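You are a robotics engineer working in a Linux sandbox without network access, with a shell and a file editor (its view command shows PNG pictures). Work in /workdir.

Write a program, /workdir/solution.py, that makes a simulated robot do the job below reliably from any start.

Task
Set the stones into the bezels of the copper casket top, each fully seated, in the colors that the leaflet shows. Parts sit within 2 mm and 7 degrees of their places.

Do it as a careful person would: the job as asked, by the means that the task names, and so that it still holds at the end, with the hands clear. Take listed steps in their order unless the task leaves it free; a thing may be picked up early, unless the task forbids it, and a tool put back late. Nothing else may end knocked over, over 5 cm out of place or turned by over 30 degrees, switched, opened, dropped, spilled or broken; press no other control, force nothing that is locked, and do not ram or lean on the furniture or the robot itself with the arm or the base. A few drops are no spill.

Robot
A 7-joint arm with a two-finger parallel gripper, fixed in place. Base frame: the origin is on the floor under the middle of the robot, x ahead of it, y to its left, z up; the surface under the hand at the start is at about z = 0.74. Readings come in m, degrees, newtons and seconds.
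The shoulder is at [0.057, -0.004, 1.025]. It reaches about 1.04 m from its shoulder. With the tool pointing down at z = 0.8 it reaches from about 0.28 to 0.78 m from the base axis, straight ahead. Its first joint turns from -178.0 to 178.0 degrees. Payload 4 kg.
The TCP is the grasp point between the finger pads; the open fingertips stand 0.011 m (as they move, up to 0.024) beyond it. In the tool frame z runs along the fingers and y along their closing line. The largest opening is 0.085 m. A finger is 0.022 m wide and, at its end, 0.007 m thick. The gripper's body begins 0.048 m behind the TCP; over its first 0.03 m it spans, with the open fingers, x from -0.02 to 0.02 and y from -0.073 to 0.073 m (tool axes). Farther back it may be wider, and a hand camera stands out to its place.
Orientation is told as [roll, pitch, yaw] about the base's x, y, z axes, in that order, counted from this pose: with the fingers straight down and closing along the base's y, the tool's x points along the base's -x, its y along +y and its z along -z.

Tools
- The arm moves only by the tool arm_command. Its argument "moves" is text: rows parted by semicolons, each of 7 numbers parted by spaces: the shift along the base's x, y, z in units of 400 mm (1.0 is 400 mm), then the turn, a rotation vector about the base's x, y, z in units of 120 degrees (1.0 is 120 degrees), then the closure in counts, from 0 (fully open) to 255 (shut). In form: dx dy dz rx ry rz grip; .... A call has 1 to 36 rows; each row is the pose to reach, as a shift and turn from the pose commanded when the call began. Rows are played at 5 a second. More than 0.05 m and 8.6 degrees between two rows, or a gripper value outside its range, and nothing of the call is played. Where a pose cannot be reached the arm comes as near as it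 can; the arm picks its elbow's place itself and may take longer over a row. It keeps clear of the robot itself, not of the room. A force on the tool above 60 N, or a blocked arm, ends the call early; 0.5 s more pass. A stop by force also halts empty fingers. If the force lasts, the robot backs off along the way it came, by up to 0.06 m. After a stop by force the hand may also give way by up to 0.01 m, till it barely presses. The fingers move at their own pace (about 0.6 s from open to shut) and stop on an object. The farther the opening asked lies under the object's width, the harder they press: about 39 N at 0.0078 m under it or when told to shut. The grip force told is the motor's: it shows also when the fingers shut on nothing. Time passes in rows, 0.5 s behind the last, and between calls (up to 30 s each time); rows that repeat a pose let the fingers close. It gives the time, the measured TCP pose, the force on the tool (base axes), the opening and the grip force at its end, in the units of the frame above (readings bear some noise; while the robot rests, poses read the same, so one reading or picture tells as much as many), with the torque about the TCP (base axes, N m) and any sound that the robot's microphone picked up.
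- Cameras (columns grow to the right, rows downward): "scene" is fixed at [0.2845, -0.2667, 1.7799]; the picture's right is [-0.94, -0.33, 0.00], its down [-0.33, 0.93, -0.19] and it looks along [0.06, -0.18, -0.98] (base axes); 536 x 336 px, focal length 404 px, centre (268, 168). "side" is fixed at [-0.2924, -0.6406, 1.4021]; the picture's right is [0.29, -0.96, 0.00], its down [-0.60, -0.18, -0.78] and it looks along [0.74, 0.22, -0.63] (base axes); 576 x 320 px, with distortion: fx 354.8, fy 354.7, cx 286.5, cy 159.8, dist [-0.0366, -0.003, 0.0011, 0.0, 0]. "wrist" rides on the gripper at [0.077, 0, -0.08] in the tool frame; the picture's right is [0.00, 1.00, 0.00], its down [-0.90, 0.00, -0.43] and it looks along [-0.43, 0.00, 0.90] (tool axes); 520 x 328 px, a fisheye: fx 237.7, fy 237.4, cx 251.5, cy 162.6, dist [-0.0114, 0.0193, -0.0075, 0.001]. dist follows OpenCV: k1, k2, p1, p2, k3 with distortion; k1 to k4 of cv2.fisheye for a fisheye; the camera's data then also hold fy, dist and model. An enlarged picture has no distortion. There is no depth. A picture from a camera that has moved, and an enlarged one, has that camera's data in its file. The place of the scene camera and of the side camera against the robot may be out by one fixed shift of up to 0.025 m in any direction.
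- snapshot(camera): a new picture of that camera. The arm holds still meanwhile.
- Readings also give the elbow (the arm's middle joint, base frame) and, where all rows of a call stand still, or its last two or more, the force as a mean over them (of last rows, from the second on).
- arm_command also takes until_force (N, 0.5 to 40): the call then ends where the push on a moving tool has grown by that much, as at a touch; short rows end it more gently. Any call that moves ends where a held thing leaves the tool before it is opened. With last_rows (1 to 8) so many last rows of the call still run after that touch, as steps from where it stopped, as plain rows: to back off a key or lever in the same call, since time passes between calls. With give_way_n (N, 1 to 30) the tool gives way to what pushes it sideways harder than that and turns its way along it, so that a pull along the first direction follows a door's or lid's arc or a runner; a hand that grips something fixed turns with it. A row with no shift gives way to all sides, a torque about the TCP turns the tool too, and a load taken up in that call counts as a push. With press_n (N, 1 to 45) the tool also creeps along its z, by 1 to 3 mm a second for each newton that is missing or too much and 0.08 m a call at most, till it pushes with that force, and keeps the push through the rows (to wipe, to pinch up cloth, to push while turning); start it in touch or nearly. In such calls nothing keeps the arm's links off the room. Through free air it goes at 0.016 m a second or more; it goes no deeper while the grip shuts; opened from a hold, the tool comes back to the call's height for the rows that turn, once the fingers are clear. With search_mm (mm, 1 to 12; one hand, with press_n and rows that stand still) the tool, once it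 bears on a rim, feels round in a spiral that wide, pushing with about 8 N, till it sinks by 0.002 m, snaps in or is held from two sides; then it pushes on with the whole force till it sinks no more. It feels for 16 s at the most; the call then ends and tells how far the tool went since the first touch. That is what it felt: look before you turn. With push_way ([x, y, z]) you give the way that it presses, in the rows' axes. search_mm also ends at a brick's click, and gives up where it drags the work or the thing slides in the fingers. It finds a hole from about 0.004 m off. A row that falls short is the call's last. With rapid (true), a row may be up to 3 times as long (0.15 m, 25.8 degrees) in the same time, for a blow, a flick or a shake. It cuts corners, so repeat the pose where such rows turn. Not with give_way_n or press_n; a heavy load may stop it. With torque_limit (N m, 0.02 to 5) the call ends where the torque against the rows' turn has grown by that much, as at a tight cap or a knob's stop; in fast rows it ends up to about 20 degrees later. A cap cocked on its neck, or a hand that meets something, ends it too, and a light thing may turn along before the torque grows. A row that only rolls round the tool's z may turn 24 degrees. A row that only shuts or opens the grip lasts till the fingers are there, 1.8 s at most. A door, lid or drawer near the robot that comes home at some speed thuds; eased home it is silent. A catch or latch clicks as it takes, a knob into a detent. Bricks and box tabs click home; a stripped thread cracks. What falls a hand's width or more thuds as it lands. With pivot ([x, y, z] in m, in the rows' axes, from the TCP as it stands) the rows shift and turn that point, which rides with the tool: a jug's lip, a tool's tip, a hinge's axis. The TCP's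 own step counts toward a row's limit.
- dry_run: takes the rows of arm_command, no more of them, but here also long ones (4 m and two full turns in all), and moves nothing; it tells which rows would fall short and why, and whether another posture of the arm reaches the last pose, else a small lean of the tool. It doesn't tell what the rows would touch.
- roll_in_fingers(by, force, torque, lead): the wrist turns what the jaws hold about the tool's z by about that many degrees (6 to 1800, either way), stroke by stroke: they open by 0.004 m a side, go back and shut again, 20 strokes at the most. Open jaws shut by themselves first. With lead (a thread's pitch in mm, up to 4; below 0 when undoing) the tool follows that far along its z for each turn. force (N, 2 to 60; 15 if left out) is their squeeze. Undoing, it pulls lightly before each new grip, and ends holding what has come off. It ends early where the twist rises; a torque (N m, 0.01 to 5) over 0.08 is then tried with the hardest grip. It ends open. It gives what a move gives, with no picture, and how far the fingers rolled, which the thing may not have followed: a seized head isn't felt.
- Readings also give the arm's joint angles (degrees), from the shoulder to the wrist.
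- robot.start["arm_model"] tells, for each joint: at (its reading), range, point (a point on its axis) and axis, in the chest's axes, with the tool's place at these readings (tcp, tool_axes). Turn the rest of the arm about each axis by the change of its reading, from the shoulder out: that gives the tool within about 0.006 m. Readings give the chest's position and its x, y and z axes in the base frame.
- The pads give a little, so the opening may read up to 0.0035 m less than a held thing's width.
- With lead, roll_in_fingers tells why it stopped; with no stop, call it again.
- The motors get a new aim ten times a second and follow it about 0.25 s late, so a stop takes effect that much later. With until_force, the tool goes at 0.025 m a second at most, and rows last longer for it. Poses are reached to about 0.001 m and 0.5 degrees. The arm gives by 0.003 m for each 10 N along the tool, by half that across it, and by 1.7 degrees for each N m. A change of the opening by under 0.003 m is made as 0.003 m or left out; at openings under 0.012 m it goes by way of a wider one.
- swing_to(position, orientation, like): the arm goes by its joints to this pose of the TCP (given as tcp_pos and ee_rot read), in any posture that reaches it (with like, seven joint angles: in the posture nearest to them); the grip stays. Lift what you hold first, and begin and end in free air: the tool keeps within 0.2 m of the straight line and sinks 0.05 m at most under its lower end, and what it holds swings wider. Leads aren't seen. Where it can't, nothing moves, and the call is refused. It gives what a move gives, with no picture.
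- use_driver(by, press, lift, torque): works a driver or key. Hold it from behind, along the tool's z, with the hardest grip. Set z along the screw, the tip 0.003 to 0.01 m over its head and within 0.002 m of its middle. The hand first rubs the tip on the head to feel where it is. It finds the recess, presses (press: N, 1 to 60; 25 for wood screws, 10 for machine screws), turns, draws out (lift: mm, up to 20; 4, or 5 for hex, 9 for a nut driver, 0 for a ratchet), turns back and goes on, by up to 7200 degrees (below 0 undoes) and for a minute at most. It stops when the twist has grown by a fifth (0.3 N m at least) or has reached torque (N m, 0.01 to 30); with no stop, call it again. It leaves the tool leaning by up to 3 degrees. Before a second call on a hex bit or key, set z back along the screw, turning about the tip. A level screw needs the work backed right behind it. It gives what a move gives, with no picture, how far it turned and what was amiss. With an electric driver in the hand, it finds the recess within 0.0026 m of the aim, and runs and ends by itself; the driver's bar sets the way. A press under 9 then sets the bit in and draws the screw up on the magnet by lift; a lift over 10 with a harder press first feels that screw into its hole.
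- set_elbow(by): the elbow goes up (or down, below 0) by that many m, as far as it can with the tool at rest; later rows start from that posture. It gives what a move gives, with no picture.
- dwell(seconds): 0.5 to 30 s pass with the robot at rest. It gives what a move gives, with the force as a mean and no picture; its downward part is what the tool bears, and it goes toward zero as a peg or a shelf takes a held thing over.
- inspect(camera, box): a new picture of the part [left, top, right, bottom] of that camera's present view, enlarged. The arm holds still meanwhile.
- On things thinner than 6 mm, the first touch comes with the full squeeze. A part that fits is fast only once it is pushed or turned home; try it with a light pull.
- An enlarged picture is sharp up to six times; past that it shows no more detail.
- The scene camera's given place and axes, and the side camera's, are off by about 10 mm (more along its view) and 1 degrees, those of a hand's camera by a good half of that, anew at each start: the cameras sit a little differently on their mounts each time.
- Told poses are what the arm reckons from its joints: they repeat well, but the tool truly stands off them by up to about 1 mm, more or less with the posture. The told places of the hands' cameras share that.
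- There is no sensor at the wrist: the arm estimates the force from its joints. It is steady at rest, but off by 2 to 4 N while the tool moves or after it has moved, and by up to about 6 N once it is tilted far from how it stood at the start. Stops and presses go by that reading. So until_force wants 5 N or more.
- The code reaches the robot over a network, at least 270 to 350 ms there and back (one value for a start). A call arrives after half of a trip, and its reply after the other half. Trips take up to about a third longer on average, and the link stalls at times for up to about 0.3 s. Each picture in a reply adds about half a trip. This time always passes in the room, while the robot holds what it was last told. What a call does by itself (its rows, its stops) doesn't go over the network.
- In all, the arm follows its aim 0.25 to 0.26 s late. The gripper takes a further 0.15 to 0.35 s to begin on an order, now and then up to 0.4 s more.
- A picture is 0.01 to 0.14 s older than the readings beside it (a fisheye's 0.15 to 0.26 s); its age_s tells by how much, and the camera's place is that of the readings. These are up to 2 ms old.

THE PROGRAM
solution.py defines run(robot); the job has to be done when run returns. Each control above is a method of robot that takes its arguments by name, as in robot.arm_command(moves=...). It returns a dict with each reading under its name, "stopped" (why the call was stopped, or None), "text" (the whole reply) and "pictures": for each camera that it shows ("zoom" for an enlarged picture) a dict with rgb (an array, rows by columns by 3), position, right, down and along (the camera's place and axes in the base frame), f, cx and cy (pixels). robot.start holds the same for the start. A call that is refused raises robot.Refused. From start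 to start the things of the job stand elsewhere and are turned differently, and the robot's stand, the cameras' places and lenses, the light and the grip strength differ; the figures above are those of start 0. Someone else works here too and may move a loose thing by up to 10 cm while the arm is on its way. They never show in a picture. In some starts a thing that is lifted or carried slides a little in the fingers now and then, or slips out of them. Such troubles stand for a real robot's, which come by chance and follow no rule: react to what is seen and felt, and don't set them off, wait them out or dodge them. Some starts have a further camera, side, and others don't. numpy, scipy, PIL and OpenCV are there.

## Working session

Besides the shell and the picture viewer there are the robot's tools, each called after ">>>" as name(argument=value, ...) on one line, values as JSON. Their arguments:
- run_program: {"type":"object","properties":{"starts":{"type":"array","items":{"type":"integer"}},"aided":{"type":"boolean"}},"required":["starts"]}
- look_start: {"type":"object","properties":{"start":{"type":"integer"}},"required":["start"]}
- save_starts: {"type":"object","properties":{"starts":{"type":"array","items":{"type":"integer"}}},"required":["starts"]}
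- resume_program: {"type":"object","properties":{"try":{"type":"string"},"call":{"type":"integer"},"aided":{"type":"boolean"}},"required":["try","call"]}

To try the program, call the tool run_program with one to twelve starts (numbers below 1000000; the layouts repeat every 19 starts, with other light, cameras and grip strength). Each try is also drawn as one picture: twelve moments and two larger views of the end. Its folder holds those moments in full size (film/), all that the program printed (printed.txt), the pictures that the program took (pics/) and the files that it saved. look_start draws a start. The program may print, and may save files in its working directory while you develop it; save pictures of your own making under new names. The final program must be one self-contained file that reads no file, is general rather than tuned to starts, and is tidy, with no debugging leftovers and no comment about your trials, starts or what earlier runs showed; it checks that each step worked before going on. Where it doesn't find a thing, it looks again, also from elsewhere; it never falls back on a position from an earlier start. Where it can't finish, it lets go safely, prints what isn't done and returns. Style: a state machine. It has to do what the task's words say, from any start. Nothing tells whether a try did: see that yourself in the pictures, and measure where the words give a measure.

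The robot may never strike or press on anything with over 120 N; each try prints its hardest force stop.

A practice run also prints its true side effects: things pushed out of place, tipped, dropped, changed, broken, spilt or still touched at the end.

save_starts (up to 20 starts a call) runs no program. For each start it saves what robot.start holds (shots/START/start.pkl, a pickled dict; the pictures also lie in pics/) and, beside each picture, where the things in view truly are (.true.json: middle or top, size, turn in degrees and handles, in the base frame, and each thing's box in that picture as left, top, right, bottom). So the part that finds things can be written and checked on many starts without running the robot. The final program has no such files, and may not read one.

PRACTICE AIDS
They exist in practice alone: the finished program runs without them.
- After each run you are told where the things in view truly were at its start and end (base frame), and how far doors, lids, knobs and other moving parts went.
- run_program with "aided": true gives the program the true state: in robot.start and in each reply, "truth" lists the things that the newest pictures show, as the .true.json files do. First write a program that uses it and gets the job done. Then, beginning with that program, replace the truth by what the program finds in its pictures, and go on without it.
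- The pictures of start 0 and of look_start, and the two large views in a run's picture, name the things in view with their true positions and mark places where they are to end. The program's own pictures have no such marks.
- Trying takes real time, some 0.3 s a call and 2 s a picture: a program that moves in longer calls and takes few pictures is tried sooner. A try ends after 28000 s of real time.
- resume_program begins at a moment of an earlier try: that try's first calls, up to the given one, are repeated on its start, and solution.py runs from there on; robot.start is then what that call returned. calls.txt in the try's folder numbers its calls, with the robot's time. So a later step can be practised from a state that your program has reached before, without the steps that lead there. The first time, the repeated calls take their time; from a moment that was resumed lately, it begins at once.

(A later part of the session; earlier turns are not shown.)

```bash
cd /workdir && cat src/p6_job.py
```

```text
# ---------------------------------------------------------------- the job

ROUGH_TABLE_HEIGHT = 0.74
LOOKING_OPENING = 0.06
SEATED_DEPTH = 1.3 * MM      # the largest errors of depth and of outline that a seated stone shows
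SEATED_OUTLINE = 1.1 * MM


class GiveUp(Exception):
    """The job can't be finished."""


class Job:
    """A state machine: each state is a method that returns the next state.

    find_casket > read_leaflet > calibrate > survey > feel_table > choose, then for each stone
    choose > look > plan > approach > grasp > carry > insert > release > choose,
    or, for one that lies badly, ... > grasp > put_down > look; at last inspect > park.
    """
    MOST_STATES, MOST_SETBACKS = 700, 5

    def __init__(self, robot):
        self.arm, self.scene = Arm(robot), Scene()
        self.sightings, self.table_felt = [], False
        self.stone = self.shape = self.stone_pose = self.intent = self.held = None
        self.setbacks, self.abandoned = [], []
        self.searches = self.inspections = self.insertions = 0

    def run(self):
        state = self.find_casket
        try:
            for _ in range(self.MOST_STATES):
                try:
                    state = state()
                except Slipped:
                    state = self.after_slip
                except (Blocked, self.arm.robot.Refused):
                    state = self.after_block
                if state is None:
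                    return
            raise GiveUp("too many attempts")
        except GiveUp as reason:
            print(f"Giving up: {reason}.")
        finally:
            self.park()

    # --- helpers

    def travel(self, goal, opening=None):
        """Goes over everything to a pose; False, without moving, if there is no way there."""
        arm = self.arm
        if self.scene.casket is None:
            poses = arm.arc(arm.pose, goal)
        else:
            cargo = [self.held.place(self.shape.vertices[::7])] if arm.holding else []
            poses = Planner(arm, self.scene).route(arm.pose, goal, cargo)
        if poses is None or (arm.strain(Pose.stack(poses)).max() > 0.1 and not arm.can_follow(poses)):
            return False
        if not arm.play(poses, opening):
            raise Blocked
        return True

    def overlook(self, azimuth, radius=0.55):
        """Takes the hand camera high over a place and gives that place; None if it is out of reach."""
        table = ROUGH_TABLE_HEIGHT if self.scene.casket is None else self.scene.table
        place = self.arm.around(azimuth, radius, table)
        pose = self.arm.viewpoint(place, tool_axes(azimuth, -25.0), 0.42)
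        return place if self.travel(pose, None if self.arm.holding else FULL_OPENING) else None

    def carried(self):
        """The held stone, if any, as a solid."""
        return [(self.arm.pose @ self.held).place(self.shape.vertices)] if self.arm.holding else []

    def open_bezels(self):
        """The empty bezels of the leaflet's earliest unfinished step."""
        empty = [b for b in self.scene.bezels if not b.filled and b not in self.abandoned]
        shape = min((b.shape for b in empty), key=ASSEMBLY_ORDER.index, default=None)
        return [b for b in empty if b.shape is shape]

    def setbacks_at(self, thing):
        return sum(np.linalg.norm(place - thing.centre) < 0.02 for place in self.setbacks)

    def setback(self):
        self.setbacks.append(self.stone.centre)
        return self.choose

    # --- getting to know the place

    def find_casket(self):
        view = View(self.arm.robot.start["pictures"]["scene"])
        plates = [view.hit(plate, ROUGH_TABLE_HEIGHT) for plate, _ in copper_plates(view, 8)]
        plates = [plate for plate in plates if 0.3 < self.arm.radius(plate.mean(0)) < 0.9]
        guess = max(plates, key=lambda plate: area_of(plate[:, :2]), default=self.arm.pose.p[None]).mean(0)
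        for radius, offset in product((0.55, 0.68), (0, -25, 25, -50, 50, -80, 80)):
            place = self.overlook(self.arm.azimuth(guess) + offset, radius)
            if place is not None:
                match = match_casket(self.arm.picture(place, 0.26), self.scene.bezels, place[2] + RIM_HEIGHT)
                if match:
                    self.scene.casket = match[0]
                    return self.read_leaflet
        raise GiveUp("the casket is not to be found")

    def read_leaflet(self):
        arm, scene = self.arm, self.scene
        azimuth, radius = arm.azimuth(scene.casket.p), arm.radius(scene.casket.p)
        for back, offset in product((0.06, 0.0), (0, -14, 14, -30, 30)):
            if self.overlook(azimuth + offset, radius - back) is None:
                continue
            wide = arm.picture(arm.around(azimuth + offset, radius + 0.12, scene.table), 0.36)
            panels = [wide.hit(centroid(plate), scene.table + 0.05) for plate, _ in
                      sorted(copper_plates(wide, 4), key=lambda found: -area_of(found[0]))]
            for panel in [p for p in panels if np.linalg.norm(p - scene.casket.p) > 0.15][:3]:
                close = arm.picture(panel, 0.09)
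                readings = (read_panel(close, plate, scene.bezels) for plate, _ in copper_plates(close))
                colours = next(filter(None, readings), None)
                scene.leaflet = leaflet_foot(wide, panel, scene.table, scene.casket.p) if colours else None
                if scene.leaflet is not None:
                    for bezel, colour in zip(scene.bezels, colours):
                        bezel.colour = colour
                    return self.calibrate
        raise GiveUp("the leaflet can't be read")

    def calibrate(self):
        """Finds how the hand camera really sits by looking at the casket from several sides."""
        arm, scene = self.arm, self.scene
        sides = [(0, -20), (70, 15), (120, -10), (-90, -20), (-90, 15), (-130, 0), (0, 5), (90, -25), (-45, -10)]
        for offset, pitch in sides:
            R = tool_axes(arm.azimuth(scene.casket.p) + offset, pitch)
            if len(self.sightings) < 5 and self.travel(arm.viewpoint(scene.casket.p, R, 0.3, -8.0)):
                view = arm.picture(scene.casket.p, 0.16)
                match = match_casket(view, scene.bezels, scene.casket.p[2])
                if match:
                    self.sightings.append((view, match[1]))
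                    scene.casket = match[0]
        if len(self.sightings) >= 3:
            mount, casket, misfit = calibrate(self.sightings, scene.casket, 0.01)
            if misfit < 0.7 * MM:
                arm.mount, scene.casket = mount, casket
                return self.survey
        self.sightings, self.searches = [], self.searches + 1
        if self.searches > 2:
            raise GiveUp("the views of the casket don't agree")
        return self.find_casket

    def survey(self):
        """Maps the table from above; each fruitless search makes the next one wider."""
        arm, scene = self.arm, self.scene
        azimuth = arm.azimuth(scene.casket.p)
        span = 40 + 20 * min(self.searches, 2)
        offsets = np.arange(-span, span + 1, 20) * (1 if arm.azimuth(arm.pose.p) < azimuth else -1)
        views = []
        for radius, offset in product([0.55, 0.7][:1 + (self.searches > 1)], offsets):
            place = self.overlook(azimuth + offset, radius)
            if place is not None:
                views.append(arm.picture(place, 0.3))
        for view in views:
            match = match_casket(view, scene.bezels, scene.casket.p[2])
            if match and np.abs(match[0].place(CASKET_OUTLINE) - scene.casket.place(CASKET_OUTLINE)).max() > 0.012:
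                scene.casket = match[0]
        scene.map_table(views)
        scene.things = []
        for view in views:
            scene.observe(view)
        arm.lift_elbow()
        return self.choose if self.table_felt else self.feel_table

    def feel_table(self):
        """Touches a bare spot with the fingertips, which tells its height better than the camera does."""
        arm, scene = self.arm, self.scene
        self.table_felt = True
        handy = np.abs(arm.radius(scene.spots) - 0.52) + 0.2 * np.linalg.norm(scene.spots - arm.pose.p, axis=1)
        for spot in scene.spots[np.argsort(handy - np.minimum(scene.spot_room, 0.08))[:3]]:
            touch = Pose(tool_axes(arm.azimuth(spot)), np.r_[spot[:2], scene.table + tip_reach(0)])
            if self.travel(touch.raised(0.01), 0.0) and arm.feel(touch.raised(-0.008), 1.0 * MM, 6.0):
                error = arm.pose.p[2] - touch.p[2] + PAD_GIVE
                if abs(error) < 5 * MM:
                    seen_before = calibrate(self.sightings, scene.casket, 0.01)[1]
                    arm.mount = calibrate(self.sightings, seen_before.raised(error), 0.1 * MM)[0]
                    scene.casket = scene.casket.raised(error)
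                    break
        return self.choose

    def refind_casket(self):
        """Looks at the whole casket again, after it was not where it had been."""
        arm, scene = self.arm, self.scene
        for offset in (0, -20, 20):
            place = self.overlook(arm.azimuth(scene.casket.p) + offset, arm.radius(scene.casket.p) - 0.06)
            match = place is not None and match_casket(arm.picture(place, 0.28), scene.bezels, scene.casket.p[2])
            if match:
                scene.casket = match[0]
                scene.track(arm.picture(scene.casket.p, 0.16), self.carried())
                return self.carry if arm.holding else self.survey
        return self.put_down if arm.holding else self.survey

    # --- taking a stone

    def choose(self):
        scene, bezels = self.scene, self.open_bezels()
        if not bezels:
            return self.inspect
        usable = [t for t in scene.things if t.colour and self.setbacks_at(t) < self.MOST_SETBACKS]
        wanted = [t for t in usable if t.colour in {b.colour for b in bezels}]
        if not wanted:
            self.searches += 1
            if self.searches <= 3:
                return self.survey
            self.abandoned += bezels
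            self.searches = 0
            return self.choose
        self.stone = min(wanted, key=lambda t: self.setbacks_at(t) + np.linalg.norm(t.centre - self.arm.pose.p))
        # A stone that lies on the casket goes first, and so does one that hems in the chosen stone.
        in_the_way = [t for t in usable if scene.on_casket(t.centre) or (
            self.setbacks_at(self.stone) >= 2 and np.linalg.norm(t.centre - self.stone.centre) < 0.06)]
        self.stone = min(in_the_way + [self.stone], key=self.setbacks_at)
        self.shape = next((b.shape for b in bezels + scene.bezels if b.colour == self.stone.colour), None)
        if self.shape is None:
            self.stone.colour = ""
            return self.choose
        return self.look

    def look(self):
        """Finds the stone's pose from two or more sides."""
        arm, scene, stone = self.arm, self.scene, self.stone
        eyes, outlines, best, lead = [], [], None, 0.0
        for _ in range(5):
            expected = stone.centre
            if not any(self.travel(pose, LOOKING_OPENING)
                       for pose in Planner(arm, scene, stone).viewpoints(expected, eyes)):
                break
            view = arm.picture(expected, 0.055)
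            eyes.append(view.pose.p)
            scene.observe(view)
            if stone not in scene.things:
                self.setback()
                return self.survey
            seen = silhouette(view, stone.colour, stone.centre, 0.015, scene.look_alikes(stone))
            if seen is None:
                continue
            trials = [scene.resting_fit(stone, self.shape, [seen, other]) for other in outlines[-2:]]
            outlines.append(seen)
            if len(outlines) > 2:
                trials.append(scene.resting_fit(stone, self.shape, outlines[-3:]))
            if trials:
                best, lead = max(trials, key=lambda trial: min(trial[1], 1.0) - trial[0].cost / 2)
                if best.cost < 2.5 and lead > 0.6:
                    break
        if best is None or best.cost > 6:
            return self.setback()
        self.stone_pose = best.pose
        return self.plan

    def plan(self):
        arm, scene = self.arm, self.scene
        bezels = [b for b in self.open_bezels() if b.colour == self.stone.colour]
        planner = Planner(arm, scene, self.stone)
        passed_over = self.setbacks_at(self.stone) // 2
        for plan in planner.plans(self.shape, self.stone_pose, bezels):
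            poses = planner.whole_way(self.shape, self.stone_pose, plan)
            if poses is not None and arm.can_follow(poses):
                passed_over -= 1
                if passed_over < 0:
                    self.intent = plan
                    return self.approach
        return self.setback()

    def approach(self):
        """Goes to just short of the stone and makes sure that it still lies as it did."""
        arm, scene, grasp = self.arm, self.scene, self.intent.grasp
        if not self.travel((self.stone_pose @ grasp.tool).backed(APPROACH), grasp.width + PLAY):
            return self.setback()
        middle = self.stone_pose.point(self.shape.middle)
        view = arm.picture(middle, 0.05)
        scene.observe(view)
        seen = silhouette(view, self.stone.colour, middle, 0.012, scene.look_alikes(self.stone))
        if seen is None:
            self.setback()
            return self.survey
        fit = StoneFitter(self.shape, [seen]).adjust(self.stone_pose, (0.8, 0.8, 0.15), (0.3, 0.3, 2))
        excess = seen.excess(self.stone_pose.place(self.shape.vertices))
        if fit.cost < 3 and np.abs(excess).max() < 3.5 * MM:
            self.stone_pose = fit.pose
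        elif excess.max() > 2 * MM or np.median(np.abs(excess)) > 1.2 * MM:
            return self.setback()
        return self.grasp

    def grasp(self):
        arm, grasp = self.arm, self.intent.grasp
        goal = self.stone_pose @ grasp.tool
        arm.move(goal.backed(APPROACH - 0.01))
        arm.feel(goal, 5 * MM)
        if np.linalg.norm(arm.pose.p - goal.p) < 2.5 * MM:
            arm.grip(0.0)
            off = arm.width - grasp.width
            if arm.width > 0.012 and (-3.5 * MM < off < 2 * MM or not grasp.firm):
                arm.holding, self.held, self.insertions = True, arm.pose.inverse() @ self.stone_pose, 0
                self.scene.things = [t for t in self.scene.things if t is not self.stone]
                return self.carry if self.intent.bezel else self.put_down
            arm.grip(grasp.width + PLAY)
        arm.move(arm.pose.backed(APPROACH))
        return self.setback()

    def put_down(self):
        """Puts the held stone on a bare spot: as planned or, failing that, wherever it can go."""
        arm, scene = self.arm, self.scene
        held = replace(self.intent.grasp, tool=self.held.inverse())
        others = Planner(arm, scene).put_downs(self.shape, arm.pose @ self.held, [held[None]])
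        for plan in chain([] if self.intent.bezel else [self.intent], others):
            goal, spot = plan.goal @ plan.grasp.tool, plan.goal.point(self.shape.middle)
            if not self.travel(goal.raised(HOVER)):
                continue
            scene.observe(arm.picture(spot, 0.07), self.carried())
            if any(np.linalg.norm(t.centre - spot) < 0.04 for t in scene.things):
                continue
            arm.move(goal.raised(0.01))
            arm.feel(goal, 2 * MM, 6.0)
            arm.grip(arm.width + 2 * PLAY)
            arm.move(arm.pose.raised(0.03))
            spot[2] = scene.table + STONE_HEIGHT / 2
            self.stone = Thing(self.stone.colour, spot, spot + 0.022 * level(np.arange(0.0, 360.0, 30.0)), 0.02)
            scene.things.append(self.stone)
            return self.choose
        raise GiveUp("there is no room to put a stone down")

    # --- setting it

    def seat_goal(self):
        """The tool's pose with the held stone seated, turned whichever alike way is nearest to the plan."""
        seats = self.scene.seat(self.intent.bezel) @ Pose(yaw(self.shape.turns), np.zeros((len(self.shape.turns), 3)))
        planned = self.intent.goal.R @ self.intent.grasp.tool.R
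        goals = seats @ self.held.inverse()
        if self.shape is ROUND:
            up = self.held.R[:, 2]
            R = turn(swing(planned @ up, UP)) @ planned
            return Pose(R, seats.p[0] - R @ self.held.p)
        return goals[(goals.R * planned).sum((1, 2)).argmax()]

    def carry(self):
        goal = self.seat_goal()
        if not Planner(self.arm, self.scene).fits(goal.raised(1.5 * MM), self.arm.width) or not self.travel(goal.raised(HOVER)):
            return self.put_down
        return self.aim

    def aim(self):
        """Measures the stone in the fingers and the bezel in one picture."""
        arm, scene = self.arm, self.scene
        expected = arm.pose @ self.held
        view = arm.picture((expected.p + scene.seat(self.intent.bezel).p) / 2 + UP * 0.008, 0.055)
        seen = silhouette(view, self.stone.colour, expected.point(self.shape.middle), 0.015, scene.look_alikes(self.stone))
        if seen is None:
            return self.put_down
        fitter = StoneFitter(self.shape, [seen])
        fit = fitter.adjust(expected, (3, 1.5, 0.3), (0.3, 0.5, 6), arm.pose.R)
        if fit.cost > 2:
            loose = fitter.adjust(expected, (3, 1.5, 2), (0.5, 8, 10), arm.pose.R)
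            fit = loose if loose.cost < 0.6 * fit.cost else fit
        if fit.cost > 5 or np.linalg.norm(fit.pose.p - expected.p) > 0.012:
            return self.put_down
        self.held = arm.pose.inverse() @ fit.pose
        if scene.track(view, self.carried()) is None:
            self.insertions += 1
            return self.refind_casket if self.insertions < 3 else self.put_down
        scene.observe(view, self.carried())
        goal = self.seat_goal()
        if any(np.linalg.norm(t.centre - scene.seat(self.intent.bezel).p) < 0.03 for t in scene.things):
            return self.put_down
        return self.insert if angle_between(goal.R[:, 2], -UP) < 30 else self.put_down

    def insert(self):
        arm, goal = self.arm, self.seat_goal()
        arm.move(goal.raised(BEZEL_DEPTH + 0.008), 0.006)
        arm.feel(goal.raised(-0.006), 1.25 * MM, 10.0)
        left = arm.pose.p[2] - goal.p[2]
        if abs(left) < SEATED_DEPTH:
            return self.release
        seat = self.scene.seat(self.intent.bezel)
        if self.scene.seat_error(arm.picture(seat.p + UP * 0.008, 0.04), self.intent.bezel) < 0.7 * SEATED_OUTLINE:
            return self.release
        self.insertions += 1
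        arm.move(arm.pose.raised(0.012), 0.004)
        # Stopped higher than the rim, or lower than the seat, the stone must have slid in the fingers.
        self.held = self.held.shifted(arm.pose.R[2] * (np.clip(left, 0, BEZEL_DEPTH) - left))
        return self.aim if self.insertions < 3 else self.put_down

    def release(self):
        """Lets go, and looks whether the stone sits in its bezel."""
        arm, scene, bezel = self.arm, self.scene, self.intent.bezel
        arm.grip(arm.width + PLAY)
        bezel.filled, self.searches = True, 0
        arm.move(arm.pose.raised(APPROACH))
        view = arm.picture(scene.seat(bezel).point(self.shape.middle), 0.06)
        scene.track(view)
        bezel.filled = scene.seat_error(view, bezel) < SEATED_OUTLINE
        scene.observe(view)
        return self.choose

    # --- mishaps and the end

    def after_slip(self):
        self.arm.grip(max(self.arm.width, 0.03))
        return self.survey

    def after_block(self):
        arm = self.arm
        arm.play(arm.line(arm.pose, arm.pose.raised(0.04), 0.01))
        arm.lift_elbow()
        if not all(b.colour for b in self.scene.bezels):
            return self.find_casket
        if arm.mount is ORIGIN:
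            return self.calibrate
        if self.stone is not None:
            self.setback()
        return self.put_down if arm.holding else self.survey

    def inspect(self):
        """Looks at every stone once more, at a slant, and reopens the bezels where one doesn't sit."""
        arm, scene = self.arm, self.scene
        self.inspections += 1
        faulty = []
        for along in (-0.085, 0.0, 0.085):
            middle = scene.casket.point(np.array([along, 0.0, 0.016]))
            doubted = [b for b in scene.bezels if b.filled and abs(b.pose.p[0] - along) < 0.045]
            eyes = [middle + UP]
            while doubted and len(eyes) < 3:
                poses = Planner(arm, scene).viewpoints(middle, eyes, distance=0.22)
                if not any(self.travel(pose, FULL_OPENING) for pose in poses):
                    break
                view = arm.picture(middle, 0.1)
                eyes.append(view.pose.p)
                if scene.track(view) is None and self.inspections < 3:
                    return self.refind_casket
                doubted = [b for b in doubted if scene.seat_error(view, b) > SEATED_OUTLINE]
            faulty += doubted if len(eyes) > 1 else []
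        for bezel in faulty:
            bezel.filled = False
        return self.survey if faulty and self.inspections < 4 else None

    def park(self):
        """Lets go of whatever is held close over the table, takes the hand away and reports what is left."""
        arm, scene = self.arm, self.scene
        try:
            if arm.holding:
                arm.feel(arm.pose.raised(scene.table - arm.pose.p[2]), 3 * MM, 6.0)
                arm.grip(arm.width + PLAY)
            if scene.casket is not None and self.overlook(arm.azimuth(scene.casket.p), 0.5) is None:
                arm.move(arm.pose.raised(0.1))
        except (Blocked, Slipped, arm.robot.Refused):
            print("The hand could not be taken all the way clear.")
        for bezel in scene.bezels:
            if not bezel.filled:
                print(f"Not done: no {bezel.colour} stone is seated in a {bezel.shape.name} bezel.")


def run(robot):
    Job(robot).run()
```

```bash
cd /workdir && cat tl.py t6.py an.py replay.py ed.py; ls runs | tail -20
```

```text
import pickle,glob,json,sys,time
src=''.join(open(f).read() for f in sorted(glob.glob('/workdir/src/p[0-9]_*.py')))
open('/tmp/sol.py','w').write(src); exec(compile(src,'/tmp/sol.py','exec'))
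np.set_printoptions(suppress=True,precision=3,linewidth=200)
class Fake:
    def __init__(s,start): s.start=start
def load(d):
    L=pickle.load(open(f'/workdir/runs/{d}/rec.pkl','rb')); return L
def truths(L):
    seen={}
    for r in L:
        if isinstance(r[2],dict):
            for t in r[2].get('truth',[]): seen[tuple(t['centre'])]=t
    return list(seen.values())
def save(ims,cols,out='/workdir/v/a.png',scale=1):
    h=max(i.shape[0] for i in ims); w=max(i.shape[1] for i in ims); rows=-(-len(ims)//cols)
    M=np.zeros((rows*h,cols*w,3),np.uint8)
    for k,i in enumerate(ims):
        if i.ndim==2: i=np.dstack([i]*3)
        M[k//cols*h:k//cols*h+i.shape[0],k%cols*w:k%cols*w+i.shape[1]]=i
    if scale!=1: M=cv2.resize(M,None,fx=scale,fy=scale,interpolation=cv2.INTER_AREA)
    cv2.imwrite(out,M[...,::-1])
MOUNT={0:([1.67,-.23,12.53],[.07,.42,-.04]),4:([2.87,-4.19,-6.63],[-.06,-.14,-.06]),13:([-.82,4.76,6.73],[.06,.19,-.08]),16:([-.21,4.85,-2.91],[.22,.02,0])}
SH={'yellow':ROUND,'purple':TEARDROP,'green':LEAF,'red':SQUARE,'blue':SQUARE}
def cases(run,*kinds):
    start,C=pickle.load(open(f'/workdir/cases/{run}.pkl','rb'))
    for c in C:
        if kinds and c['kind'] not in kinds: continue
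        j=Job(Fake(start)); a,sc=j.arm,j.scene; a.reading=c['reading']; a.mount=Pose(*c['mount']); sc.casket=c['casket'] and Pose(*c['casket'])
        for b,(col,f) in zip(sc.bezels,c['bez']): b.colour,b.filled=col,f
        sc.boards,sc.leaflet=c['boards'],c['leaflet']; sc.things=[Thing(*t) for t in c['things']]; sc.spots,sc.spot_room=c['spots']
        j.stone=sc.things[c['stone']] if c['stone'] is not None else Thing(c['colour'],np.zeros(3),None,0); j.shape=SH.get(c['colour'])
        j.held=c['held'] and Pose(*c['held']); a.holding=j.held is not None; j.stone_pose=c['stone_pose'] and Pose(*c['stone_pose'])
        v=View(c['pic'],a.mount); v.hand=v.cover(a.solids(),2)
        yield c,j,v
def bright(v): return np.uint8(255*(v.rgb/255.)**0.6)
def draw(im,v,pts,col=(0,255,0),k=1):
    h=hull_of(v.project(pts)); cv2.polylines(im,[np.int32(((h+.5)*k-.5)*16)],True,col,1,cv2.LINE_AA,4)
def near_truth(c,X):
    T=[t for t in c['truth'] if 'cabochon' in t['name'] and 'board' not in t['name']]
    return min(T,key=lambda t:np.linalg.norm(t['centre']-X)) if T else None
def contour(im,v,col,k=2):
    cs,_=cv2.findContours(np.uint8(cv2.resize(v.score(COLOURS[col]),None,fx=k,fy=k)>0),cv2.RETR_EXTERNAL,cv2.CHAIN_APPROX_NONE); cv2.drawContours(im,cs,-1,(255,0,255),1)
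def crop(im,v,X,k,w,h):
    x,y=(v.project(X)*k).astype(int); im=np.pad(im,((h,h),(w,w),(0,0))); return im[y+h-h//2:y+h+h//2,x+w-w//2:x+w+w//2]
def planes(im,v,s,k=2,col=(255,0,255)):
    """draws the tangent lines' polygon corners"""
    n=s.normals@v.pose.R; a=n[:,:2]/np.linalg.norm(n[:,:2],axis=1,keepdims=True); e=-n[:,2]/np.linalg.norm(n[:,:2],axis=1)
    for i in range(len(n)):
        j=(i+1)%len(n); h=(i-1)%len(n); pts=[]
        for m in (h,j):
            if angle_between(a[i],a[m])<7: pts.append(np.linalg.solve(a[[i,m]],e[[i,m]])*v.f+v.centre)
        if len(pts)==2: cv2.polylines(im,[np.int32(((np.array(pts)+.5)*k-.5)*16)],False,col,1,cv2.LINE_AA,4)
exec(open('tl.py').read())
RUNS=sys.argv[1:] or ('009_start7','009_start5','009_start10','009_start13')
D=[]
for run in RUNS:
  prev=None
  for c,j,v in cases(run,'aim','approach'):
    first=prev=='approach'; prev=c['kind']
    if c['kind']!='aim' or not first: continue
    a=j.arm; ex=a.pose@j.held; T=near_truth(c,ex.p); sh=j.shape
    if T['tilt']>8: continue
    s=silhouette(v,j.stone.colour,ex.point(sh.middle),0.015,j.scene.look_alikes(j.stone))
    D.append((run,c['n'],j.stone.colour,sh,a.pose,j.held,s,T,v))
def ev(name,f,show=False):
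    E=[]
    for run,n,col,sh,tool,held,s,T,v in D:
        P=f(sh,tool,held,s); per=360/len(sh.turns)
        E.append(np.r_[(P.point(sh.middle)-T['centre'])*1000,0 if sh is ROUND else (heading(P.R[:,0])-T['yaw']+per/2)%per-per/2])
    E=np.array(E); runs=np.array([d[0] for d in D]); cols=np.array([d[2][0] for d in D])
    for r in RUNS: E[runs==r,:3]-=np.median(E[runs==r,:3],axis=0)
    E[:,:3]=[d[4].R.T@e for d,e in zip(D,E[:,:3])]
    print(name,*['%s rms %s max %s'%(k,np.sqrt((E[m][:,[0,1,3]]**2).mean(0)).round(2),np.abs(E[m][:,[0,1,3]]).max(0).round(1)) for k,m in (('p',(cols=='p')|(cols=='y')),('g',cols=='g'),('s',(cols=='r')|(cols=='b')))],sep=' | ')
    if show:
        for d,e in zip(D,E):
            if abs(e[0])>1 or abs(e[1])>1: print('    ',d[0],d[1],d[2],e.round(1))
def centred(sh,held): return Pose(held.R,held.p*[1,0,1])
ev('prior',lambda sh,t,h,s:t@h)
ev('centred',lambda sh,t,h,s:t@centred(sh,h),True)
ev('old',lambda sh,t,h,s:StoneFitter(sh,[s]).adjust(t@h,(3,1.5,.3),(.3,.5,6),t.R).pose,True)
for sd,td in (((.5,.3,.1),(.1,.2,.4)),((.3,.2,.1),(.1,.2,.25)),((1,.3,.1),(.1,.2,.25)),((.2,.1,.1),(.1,.2,.15))):
    ev(str((sd,td)),lambda sh,t,h,s:StoneFitter(sh,[s]).adjust(t@centred(sh,h),sd,td,t.R).pose)
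import sys,re,glob
for d in sys.argv[1:]:
  for f in sorted(glob.glob(f'/workdir/runs/{d}*/log.txt')):
    print('==',f.split('/')[-2]); L=open(f).read().split('\n'); se=[];adj=[];left=[];lead=[]
    for l in L:
        l=re.sub(r' +',' ',l); ok=False
        m=re.match(r'\d+ \d+ (\w+)>(\w+)',l)
        if m:
            k=m[1]+'>'+m[2]
            if k=='choose>look': ok='setbacks 0' in l; cur=l.split('look ')[1]
            elif k=='look>plan':
                t=re.search(r'plan tilt (\d+)',l); T=re.search(r'tilt (\d+)\]',l); fs=re.findall(r'fit\(([\d.]+),([\d.inf-]+)\)',l)
                ok=int(t[1])<3 and len(fs)<=4 and (not T or int(T[1])<3)
                l=re.sub(r'(fit\(\S+ ?)+','%d fits, best lead %s'%(len(fs),max(fs,key=lambda x:min(float(x[1]),1)-float(x[0])/2)),l)+' '+cur.split()[0]
            elif k=='plan>approach': ok='bezel' in l and float(re.search(r' c([\d.]+)',l)[1])<4
            elif k in('approach>grasp',): a=re.findall(r'adj([\d.]+)',l); ok=float(a[0])<2
            elif k in('grasp>carry','grasp>put_down','put_down>choose','find_casket>read_leaflet','feel_table>choose','calibrate>survey','choose>inspect'): ok=True
            elif k=='read_leaflet>calibrate': ok='ypppppggggbbrr' in l
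            elif k=='survey>feel_table': ok='--bbggggppppprry boards 2' in l and '---' not in l
            elif k=='aim>insert':
                a=re.findall(r'adj([\d.]+)',l); dh=[float(x) for x in re.search(r'dheld \[(.*?)\]',l)[1].split()]; adj.append(float(a[0])); ok=float(a[0])<2 and max(map(abs,dh))<2.5
            elif k=='insert>release': e=float(re.search(r'err \[(.*?)\]',l)[1].split()[2]); left.append(e); ok=abs(e)<1.1
            elif k=='release>choose': s=float(re.search(r'se([\d.inf-]+)',l.split('filled')[1].replace('False',''))[1]); se.append(s); ok='True' in l and s<0.8 and 'NOTRACK' not in l
            elif k=='inspect>None': s=[float(x) for x in re.findall(r' se([\d.inf-]+)',l)]; l='%s n %d max %s'%(l[:22],len(s),sorted(s)[-3:])
        if not ok and l.strip(): print(l[:200])
    print('se max %.2f adj max %.2f left %.1f..%.1f'%(max(se,default=0),max(adj,default=0),min(left,default=0),max(left,default=0)))
"""python3 replay.py RUN : replays a recorded run with its own solution.py, dumps cases to cases/RUN.pkl"""
import sys,pickle,copy,os
run_dir=sys.argv[1]
src=open(f'/workdir/runs/{run_dir}/solution.py').read().split('import pickle as _pickle')[0]
exec(compile(src,'sol','exec'))
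L=pickle.load(open(f'/workdir/runs/{run_dir}/rec.pkl','rb'))
class End(BaseException): pass
class R:
    class Refused(Exception): pass
    def __init__(s): s.start=L[0][2]; s.n=0; s.truth=s.start.get('truth',[]); s.pic=None
    def __getattr__(s,name):
        def f(**k):
            s.n+=1
            if s.n>=len(L): raise End
            assert L[s.n][0]==name,(s.n,name,L[s.n][0])
            r=L[s.n][2]
            if isinstance(r,str): raise s.Refused(r)
            s.truth=r.get('truth',s.truth)
            if name=='inspect': s.pic=r['pictures']['zoom']
            return r
        return f
robot=R(); job=Job(robot); C=[]
P=lambda q: None if q is None else (q.R.copy(),q.p.copy())
def state():
    sc=job.scene
    return dict(n=robot.n,reading={k:v for k,v in job.arm.reading.items() if k not in('pictures','truth')},mount=P(job.arm.mount),casket=P(sc.casket),bez=[(b.colour,b.filled) for b in sc.bezels],boards=copy.deepcopy(sc.boards),leaflet=sc.leaflet,
      things=[(t.colour,t.centre,t.outline,t.doubt) for t in sc.things],stone=next((k for k,t in enumerate(sc.things) if t is job.stone),None),colour=job.stone and job.stone.colour,held=P(job.held) if job.arm.holding else None,stone_pose=P(job.stone_pose),
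      bezel=sc.bezels.index(job.intent.bezel) if job.intent and job.intent.bezel else None,truth=robot.truth,spots=(sc.spots,sc.spot_room))
pic0=Arm.picture
def picture(self,t,h):
    v=pic0(self,t,h); C.append(dict(state(),kind=sys._getframe(1).f_code.co_name,pic=robot.pic)); return v
Arm.picture=picture
Job.park=lambda s:None
try: job.run()
except End: pass
os.makedirs('/workdir/cases',exist_ok=True)
pickle.dump((L[0][2],C),open(f'/workdir/cases/{run_dir}.pkl','wb')); print(len(C),'cases')
def sub(f,a,b):
    f={'B':'src/p1_basics.py','V':'src/p2_vision.py','A':'src/p3_arm.py','S':'src/p4_scene.py','P':'src/p5_plan.py','J':'src/p6_job.py','D':'src/dev.py'}.get(f,f)
    s=open(f).read(); assert s.count(a)==1,(f,a,s.count(a)); open(f,'w').write(s.replace(a,b))
004_start1
006_start1
007_start0
007_start13
007_start16
007_start4
008_start13
008_start7
009_start10
009_start13
009_start5
009_start7
```

```bash
cd /workdir && python3 an.py 009_start13 009_start5 | cut -c1-190
```

```text
== 009_start13
88 142 plan>choose 
88 148 look>plan tilt 90 yaw 155.8 [ 235.3 -774.3 749. ] T[pur d[ 0.3 -0.3 -0. ] yaw 156 tilt 90] 1 fits, best lead ('0.77', '1.17') purple
92 148 plan>approach c24.6 w34 firm 1 pick -30/-22 -> PUT -30/-80 tilt 90 drop 1.1 
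104 175 look>plan tilt 89 yaw 75.2 [ -57.4 -626.2 748.9] T[pur d[ 0.6 -0.2 -0.1] yaw 75 tilt 90] 1 fits, best lead ('0.39', '1.02') purple
108 175 plan>approach c15.9 w35 firm 1 pick -60/72 -> PUT 26/34 tilt 15 drop 1.3 
112 193 grasp>choose w 42.8 f 0 
123 203 plan>approach c13.0 w34 firm 1 pick -15/4 -> PUT -15/-12 tilt 0 drop 1.0 
152 257 choose>look purple [ 287. -719. 758.] r0.75 setbacks 1 
169 285 choose>look purple [ -57. -626. 749.] r0.64 setbacks 1 
169 288 look>survey 
171 305 survey>choose --bbggggprr boards 2 spots 191 
182 316 look>plan tilt 92 yaw 71.5 [ -33. -658.9 748.9] T[pur d[-0. 0.1 -0.1] yaw 71 tilt 90] 1 fits, best lead ('0.72', '0.67') purple
186 316 plan>approach c16.3 w34 firm 1 pick -60/65 -> PUT 30/20 tilt 15 drop 1.3 
190 330 grasp>choose w 42.8 f 0 
195 330 choose>look purple [ -32. -660. 749.] r0.67 setbacks 1 
195 336 look>plan tilt 92 yaw 102.8 [ -24.2 -663.4 749. ] T[pur d[-0.2 0.6 0. ] yaw 102 tilt 90] 1 fits, best lead ('0.49', '0.75') purple
200 336 plan>approach c16.3 w34 firm 1 pick 15/-86 -> PUT -60/3 tilt 23 drop 1.4 
 STOP stopped in row 3: the held thing left the tool; the commanded pose is now the measured one []
206 352 put_down EXC Slipped()
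208 353 after_slip>survey 
209 371 survey>choose ---bbggggprr boards 2 spots 197 
220 371 choose>look purple [ -17. -658. 749.] r0.66 setbacks 1 
220 381 look>plan tilt 90 yaw -7.8 [ -16.8 -657.1 749.2] T[pur d[ 0.2 -0.1 0.2] yaw -8 tilt 90] 1 fits, best lead ('0.71', '1.34') purple
224 381 plan>approach c16.1 w34 firm 1 pick -60/-16 -> PUT 30/34 tilt 15 drop 1.4 
228 398 grasp>choose w 42.4 f 0 
233 398 choose>look purple [ -16. -658. 749.] r0.66 setbacks 2 
233 402 look>survey 
236 418 survey>choose --bbggggprr boards 2 spots 192 
247 430 look>plan tilt 89 yaw 177.3 [ -17.2 -687.6 749.4] T[pur d[ 0.8 -0.6 0.4] yaw 178 tilt 90] 1 fits, best lead ('0.51', '0.93') purple
251 430 plan>approach c21.4 w17 firm 1 pick 0/-86 -> PUT -0/86 tilt 89 drop 1.2 
265 461 look>plan tilt 89 yaw -15.1 [ -57.9 -591.6 749.2] T[pur d[0.1 0.4 0.2] yaw -15 tilt 90] 1 fits, best lead ('0.58', '1.33') purple
269 461 plan>approach c16.2 w34 firm 1 pick -60/-19 -> PUT 26/34 tilt 15 drop 1.3 
273 478 grasp>choose w 42.0 f 0 
278 478 choose>look purple [ -57. -593. 749.] r0.60 setbacks 1 
278 482 look>survey 
281 498 survey>choose ---bbggggprr boards 2 spots 189 
292 507 look>plan tilt 91 yaw -9.9 [ -70.6 -608.2 748.7] T[pur d[ 0.4 -0.2 -0.3] yaw -10 tilt 90] 1 fits, best lead ('0.59', '1.23') purple
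296 507 plan>approach c15.8 w35 firm 1 pick -60/-13 -> PUT 30/20 tilt 15 drop 1.3 
300 524 grasp>choose w 42.8 f 0 
305 524 choose>look purple [ -70. -609. 749.] r0.62 setbacks 1 
305 547 look>choose 
318 551 look>plan tilt 91 yaw 78.8 [ -77. -628.3 750.2] T[pur d[1. 0.7 1.2] yaw 79 tilt 90] 1 fits, best lead ('0.55', '0.89') purple
322 551 plan>approach c22.7 w17 firm 1 pick -0/1 -> PUT -0/-84 tilt 91 drop 1.0 
334 577 look>plan tilt 90 yaw -16.2 [-163.5 -591.8 749.1] T[pur d[-0.5 0.2 0.1] yaw -16 tilt 90] 1 fits, best lead ('0.53', '1.24') purple
338 577 plan>approach c15.4 w35 firm 1 pick -45/-11 -> PUT 30/20 tilt 21 drop 1.5 
 STOP stopped in row 3: the held thing left the tool; the commanded pose is now the measured one []
345 590 put_down EXC Slipped()
347 592 after_slip>survey 
348 611 survey>choose --bbggggrr boards 2 spots 195 
360 627 survey>choose --bbggggrr boards 2 spots 216 
 STOP None ['row 6 (row 6: joint 1 at its end (1 is at the shoulder); short by 0.022 m and 2.0 degrees)']
374 685 survey EXC Blocked()
 STOP None ['row 2 (row 2: joint 1 at its end (1 is at the shoulder); short by 0.007 m and 0.0 degrees)']
410 688 after_block>survey 
 STOP None ['row 11 (row 11: joint 1 at its end (1 is at the shoulder); short by 0.023 m and 2.0 degrees)']
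412 722 survey EXC Blocked()
 STOP None ['row 2 (row 2: joint 1 at its end (1 is at the shoulder); short by 0.008 m and 0.0 degrees)']
432 725 after_block>survey 
 STOP None ['row 11 (row 11: joint 1 at its end (1 is at the shoulder); short by 0.016 m and 1.0 degrees)']
434 760 survey EXC Blocked()
 STOP None ['row 1 (row 1: joint 1 at its end (1 is at the shoulder); short by 0.004 m and 0.0 degrees)']
454 762 after_block>survey 
 STOP None ['row 11 (row 11: joint 1 at its end (1 is at the shoulder); short by 0.022 m and 2.0 degrees)']
456 797 survey EXC Blocked()
 STOP None ['row 2 (row 2: joint 1 at its end (1 is at the shoulder); short by 0.008 m and 0.0 degrees)']
476 799 after_block>survey 
 STOP None ['row 11 (row 11: joint 1 at its end (1 is at the shoulder); short by 0.023 m and 2.0 degrees)']
478 834 survey EXC Blocked()
 STOP None ['row 2 (row 2: joint 1 at its end (1 is at the shoulder); short by 0.008 m and 0.0 degrees)']
498 836 after_block>survey 
 STOP None ['row 11 (row 11: joint 1 at its end (1 is at the shoulder); short by 0.019 m and 2.0 degrees)']
500 870 survey EXC Blocked()
 STOP None ['row 3 (row 3: joint 1 at its end (1 is at the shoulder); short by 0.009 m and 0.0 degrees)']
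520 872 after_block>survey 
 STOP None ['row 11 (row 11: joint 1 at its end (1 is at the shoulder); short by 0.019 m and 2.0 degrees)']
522 907 survey EXC Blocked()
 STOP None ['row 1 (row 1: joint 1 at its end (1 is at the shoulder); short by 0.004 m and 0.0 degrees)']
542 909 after_block>survey 
 STOP None ['row 11 (row 11: joint 1 at its end (1 is at the shoulder); short by 0.019 m and 2.0 degrees)']
544 944 survey EXC Blocked()
 STOP None ['row 2 (row 2: joint 1 at its end (1 is at the shoulder); short by 0.008 m and 0.0 degrees)']
564 947 after_block>survey 
 STOP None ['row 11 (row 11: joint 1 at its end (1 is at the shoulder); short by 0.022 m and 2.0 degrees)']
566 981 survey EXC Blocked()
 STOP None ['row 2 (row 2: joint 1 at its end (1 is at the shoulder); short by 0.008 m and 0.0 degrees)']
586 984 after_block>survey 
 STOP None ['row 11 (row 11: joint 1 at its end (1 is at the shoulder); short by 0.024 m and 2.0 degrees)']
588 1018 survey EXC Blocked()
 STOP None ['row 1 (row 1: joint 1 at its end (1 is at the shoulder); short by 0.004 m and 0.0 degrees)']
608 1020 after_block>survey 
 STOP None ['row 11 (row 11: joint 1 at its end (1 is at the shoulder); short by 0.022 m and 2.0 degrees)']
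610 1054 survey EXC Blocked()
 STOP None ['row 3 (row 3: joint 1 at its end (1 is at the shoulder); short by 0.008 m and 0.0 degrees)']
630 1057 after_block>survey 
 STOP None ['row 11 (row 11: joint 1 at its end (1 is at the shoulder); short by 0.02 m and 2.0 degrees)']
632 1090 survey EXC Blocked()
 STOP None ['row 3 (row 3: joint 1 at its end (1 is at the shoulder); short by 0.009 m and 0.0 degrees)']
652 1093 after_block>survey 
 STOP None ['row 11 (row 11: joint 1 at its end (1 is at the shoulder); short by 0.023 m and 2.0 degrees)']
654 1128 survey EXC Blocked()
 STOP None ['row 1 (row 1: joint 1 at its end (1 is at the shoulder); short by 0.004 m and 0.0 degrees)']
674 1130 after_block>survey 
 STOP None ['row 11 (row 11: joint 1 at its end (1 is at the shoulder); short by 0.022 m and 2.0 degrees)']
676 1165 survey EXC Blocked()
 STOP None ['row 2 (row 2: joint 1 at its end (1 is at the shoulder); short by 0.008 m and 0.0 degrees)']
696 1168 after_block>survey 
 STOP None ['row 11 (row 11: joint 1 at its end (1 is at the shoulder); short by 0.018 m and 2.0 degrees)']
698 1200 survey EXC Blocked()
 STOP None ['row 1 (row 1: joint 1 at its end (1 is at the shoulder); short by 0.004 m and 0.0 degrees)']
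718 1202 after_block>survey 
 STOP None ['row 11 (row 11: joint 1 at its end (1 is at the shoulder); short by 0.022 m and 2.0 degrees)']
720 1234 survey EXC Blocked()
 STOP None ['row 2 (row 2: joint 1 at its end (1 is at the shoulder); short by 0.008 m and 0.0 degrees)']
740 1237 after_block>survey 
 STOP None ['row 11 (row 11: joint 1 at its end (1 is at the shoulder); short by 0.02 m and 2.0 degrees)']
742 1269 survey EXC Blocked()
 STOP None ['row 1 (row 1: joint 1 at its end (1 is at the shoulder); short by 0.004 m and 0.0 degrees)']
762 1271 after_block>survey 
 STOP None ['row 11 (row 11: joint 1 at its end (1 is at the shoulder); short by 0.023 m and 2.0 degrees)']
764 1305 survey EXC Blocked()
cpu 37
se max 0.43 adj max 1.03 left -0.2..0.4
== 009_start5
18 42 survey>feel_table --bbggggppppprry boards 3 spots 200 
69 124 approach>survey 
72 142 survey>choose --bbggggpppprr boards 3 spots 197 
152 290 look>plan tilt 134 yaw 123.3 [ 310.8 -499.3 749.6] T[gre d[-0.2 0.7 0.6] yaw -57 tilt 134] 10 fits, best lead ('0.67', '0.35') green
163 290 plan>approach c25.0 w41 firm 1 pick -15/-74 -> PUT 30/95 tilt 90 drop 3.5 
167 305 grasp>choose w 49.7 f 0 
183 327 aim>insert dheld [0.4 0.8 0.1] [-0. -0. -1.1] casket [ 435.8 -421.7] -134.4 adj2.34 adj1.70
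184 335 insert>aim err [ 0.4 -0.1 15. ] F [-0.4, 0.9, -0.8] se3.22
 STOP stopped in row 12: the held thing left the tool; the commanded pose is now the measured one []
204 363 carry EXC Slipped()
205 365 after_slip>survey 
206 379 survey>choose --bbgggrr boards 3 spots 218 
233 433 look>plan tilt 28 yaw 99.9 [ 558.3 -151.4 755.2] T[gre d[-0.7 0.6 0.2] yaw -80 tilt 28] 10 fits, best lead ('0.70', '0.57') green
250 447 aim>insert dheld [-0.5 1.7 0.2] [ 0.1 0.5 -0.9] casket [ 437.4 -422.6] -134.4 adj2.91 adj1.94
251 455 insert>aim err [ 0.5 -0.2 15.7] F [-0.8, 0.8, -0.4] se2.93
255 455 aim>insert dheld [ 0.1 -0.2 5.7] [0.1 7.8 4.4] casket [ 437.4 -422.7] -134.4 adj2.41 adj1.44
256 463 insert>aim err [ 0.7 2.6 12.3] F [-0.6, 1.5, -1.1] se3.61
260 463 aim>put_down dheld [1.1 0.2 3.8] [ 0.1 10.1 -0.8] casket [ 437.5 -422.8] -134.5 adj3.11 adj1.26
279 502 insert>aim err [-0.1 -0.2 14.9] F [0.2, 0.1, -0.8] se2.03
283 502 aim>insert dheld [ 0.4 -1.3 5.6] [0.1 7.8 5.1] casket [ 436. -421.4] -134.1 adj2.74 adj1.61
286 512 release>choose filled False T[gre d[-2.9 0.8 -2.1] yaw 25 tilt 14] se1.94
289 528 look>plan tilt 12 yaw 24.3 [ 355.6 -471.8 772.2] T[gre d[-1.4 0.2 0.2] yaw 25 tilt 14] 10 fits, best lead ('1.95', '0.31') green
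300 535 approach>choose adj3.27
302 535 choose>look green [ 356. -470. 770.] r0.56 setbacks 1 
302 551 look>plan tilt 9 yaw 23.3 [ 355.7 -471.8 772.4] T[gre d[-1.3 0.2 0.4] yaw 25 tilt 14] 10 fits, best lead ('1.94', '0.34') green
313 558 approach>grasp tilt 9 yaw 23.3 [ 355.7 -471.8 772.4] T[gre d[-1.3 0.2 0.4] yaw 25 tilt 14] adj4.54
320 578 insert>aim err [ 0.4 0. 15. ] F [0.3, 0.8, -1.7] se1.35
325 583 insert>release err [0.1 0. 1.1] F [-0.2, 1.0, 0.6] 
327 587 release>choose filled True T[gre d[-0.4 0.4 0.9] yaw -109 tilt 0] se0.83
330 587 choose>look green [ 304. -505. 749.] r0.56 setbacks 1 
330 602 look>plan tilt 154 yaw 46.6 [ 304.7 -503.3 752. ] T[gre d[-0.3 -0.3 1. ] yaw -131 tilt 158] 10 fits, best lead ('1.22', '0.52') green
340 602 plan>approach c32.5 w21 firm 0 pick -8/-64 -> PUT 0/37 tilt 148 drop 1.1 
352 635 look>plan tilt 135 yaw 121.2 [ -23.8 -588.8 750.2] T[gre d[0.2 0.2 1.2] yaw -60 tilt 134] 4 fits, best lead ('0.47', '0.96') green
358 635 plan>approach c22.8 w41 firm 1 pick -30/-42 -> PUT 15/-74 tilt 91 drop 1.3 
361 652 grasp>choose w 49.7 f 0 
366 652 choose>look green [ -25. -589. 749.] r0.60 setbacks 1 
366 654 look>survey 
368 669 survey>choose --bbgrr boards 3 spots 207 
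378 681 look>plan tilt 178 yaw -162.1 [ -59.3 -619.9 749. ] T[gre d[0.7 0.1 1. ] yaw -163 tilt 180] 1 fits, best lead ('0.63', '1.72') green
382 681 plan>approach c26.5 w40 firm 1 pick 28/-151 -> PUT -60/96 tilt 90 drop 1.1 
383 686 approach>grasp tilt 178 yaw -162.1 [ -59.3 -619.9 749. ] T[gre d[0.7 0.1 1. ] yaw -163 tilt 180] adj2.27
397 716 look>plan tilt 88 yaw 90.6 [ 22. -557.5 750. ] T[gre d[0. 0.5 1. ] yaw 90 tilt 90] 1 fits, best lead ('0.42', '1.04') green
402 716 plan>approach c14.8 w41 firm 1 pick 23/109 -> PUT -60/5 tilt 16 drop 1.1 
405 729 grasp>choose w 48.8 f 0 
410 729 choose>look green [ 22. -557. 749.] r0.56 setbacks 1 
410 732 look>survey 
412 747 survey>choose --bbgrr boards 3 spots 209 
422 757 look>plan tilt 89 yaw 16.3 [ 35.5 -538.6 749.8] T[gre d[ 0.5 -0.6 0.8] yaw 16 tilt 90] 1 fits, best lead ('0.56', '1.14') green
426 757 plan>approach c14.7 w41 firm 1 pick 22/4 -> PUT -60/-5 tilt 16 drop 1.1 
429 770 grasp>choose w 49.1 f 0 
434 770 choose>look green [ 36. -539. 749.] r0.54 setbacks 1 
434 773 look>survey 
436 786 survey>choose --bbgrr boards 3 spots 211 
446 786 choose>look green [ 34. -567. 749.] r0.57 setbacks 2 
446 795 look>plan tilt 89 yaw 156.0 [ 35.7 -566. 749.8] T[gre d[ 0.7 -0. 0.8] yaw 155 tilt 90] 1 fits, best lead ('0.52', '1.08') green
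450 795 plan>approach c15.2 w41 firm 1 pick -53/-6 -> PUT 26/-90 tilt 18 drop 1.1 
482 874 look>plan tilt 38 yaw 49.4 [ 156.6 -695.6 751.3] T[red d[1.6 2.4 2.3] yaw 137 tilt 134] 10 fits, best lead ('0.94', '0.10') red
504 899 insert>aim err [ 0.1 0.3 14.5] F [-0.1, -0.5, -0.9] se1.28
508 899 aim>refind_casket dheld [0.5 0.7 0.1] [0. 0. 3.1] casket [ 437.6 -422.6] -134.4 adj0.87 NOTRACK
509 903 refind_casket>carry 
514 914 insert>put_down err [ 0.7 -0.3 14.1] F [0.9, 0.8, 0.1] se0.89
 STOP stopped in row 11: the held thing left the tool; the commanded pose is now the measured one []
518 918 put_down EXC Slipped()
519 919 after_slip>survey 
520 938 survey>choose --bbrr boards 3 spots 214 
531 948 look>plan tilt 91 yaw -102.2 [ 413.2 -225.8 749. ] T[red d[-0.8 1.2 -0. ] yaw -88 tilt 90] 4 fits, best lead ('0.85', '1.40') red
537 948 plan>approach c15.3 w18 firm 1 pick 24/-145 -> PUT -60/-0 tilt 8 drop 1.2 
600 1061 aim>refind_casket dheld [-0.1 0.6 -0. ] [ 0. 0. -1.5] casket [ 437. -424.6] -133.9 adj0.68 NOTRACK
601 1064 refind_casket>carry 
605 1069 aim>refind_casket dheld [-0.3 0.3 0. ] [-0.1 0. -1.5] casket [ 436.7 -422.8] -134.4 adj1.33 NOTRACK
606 1072 refind_casket>carry 
610 1076 aim>put_down dheld [0.2 0.4 0.1] [-0. -0. 1.9] casket [ 436.7 -422.6] -134.4 adj1.26 NOTRACK
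648 1154 insert>aim err [-0.1 0.1 13.7] F [0.7, 0.3, -1.1] se0.82
653 1160 insert>release err [ 0.1 -0.1 1.1] F [0.6, 0.6, 2.4] 
658 1176 inspect>None  n 17 max [0.58, 0.71, 1.78]
cpu 52
se max 1.94 adj max 2.91 left -0.8..1.1
```

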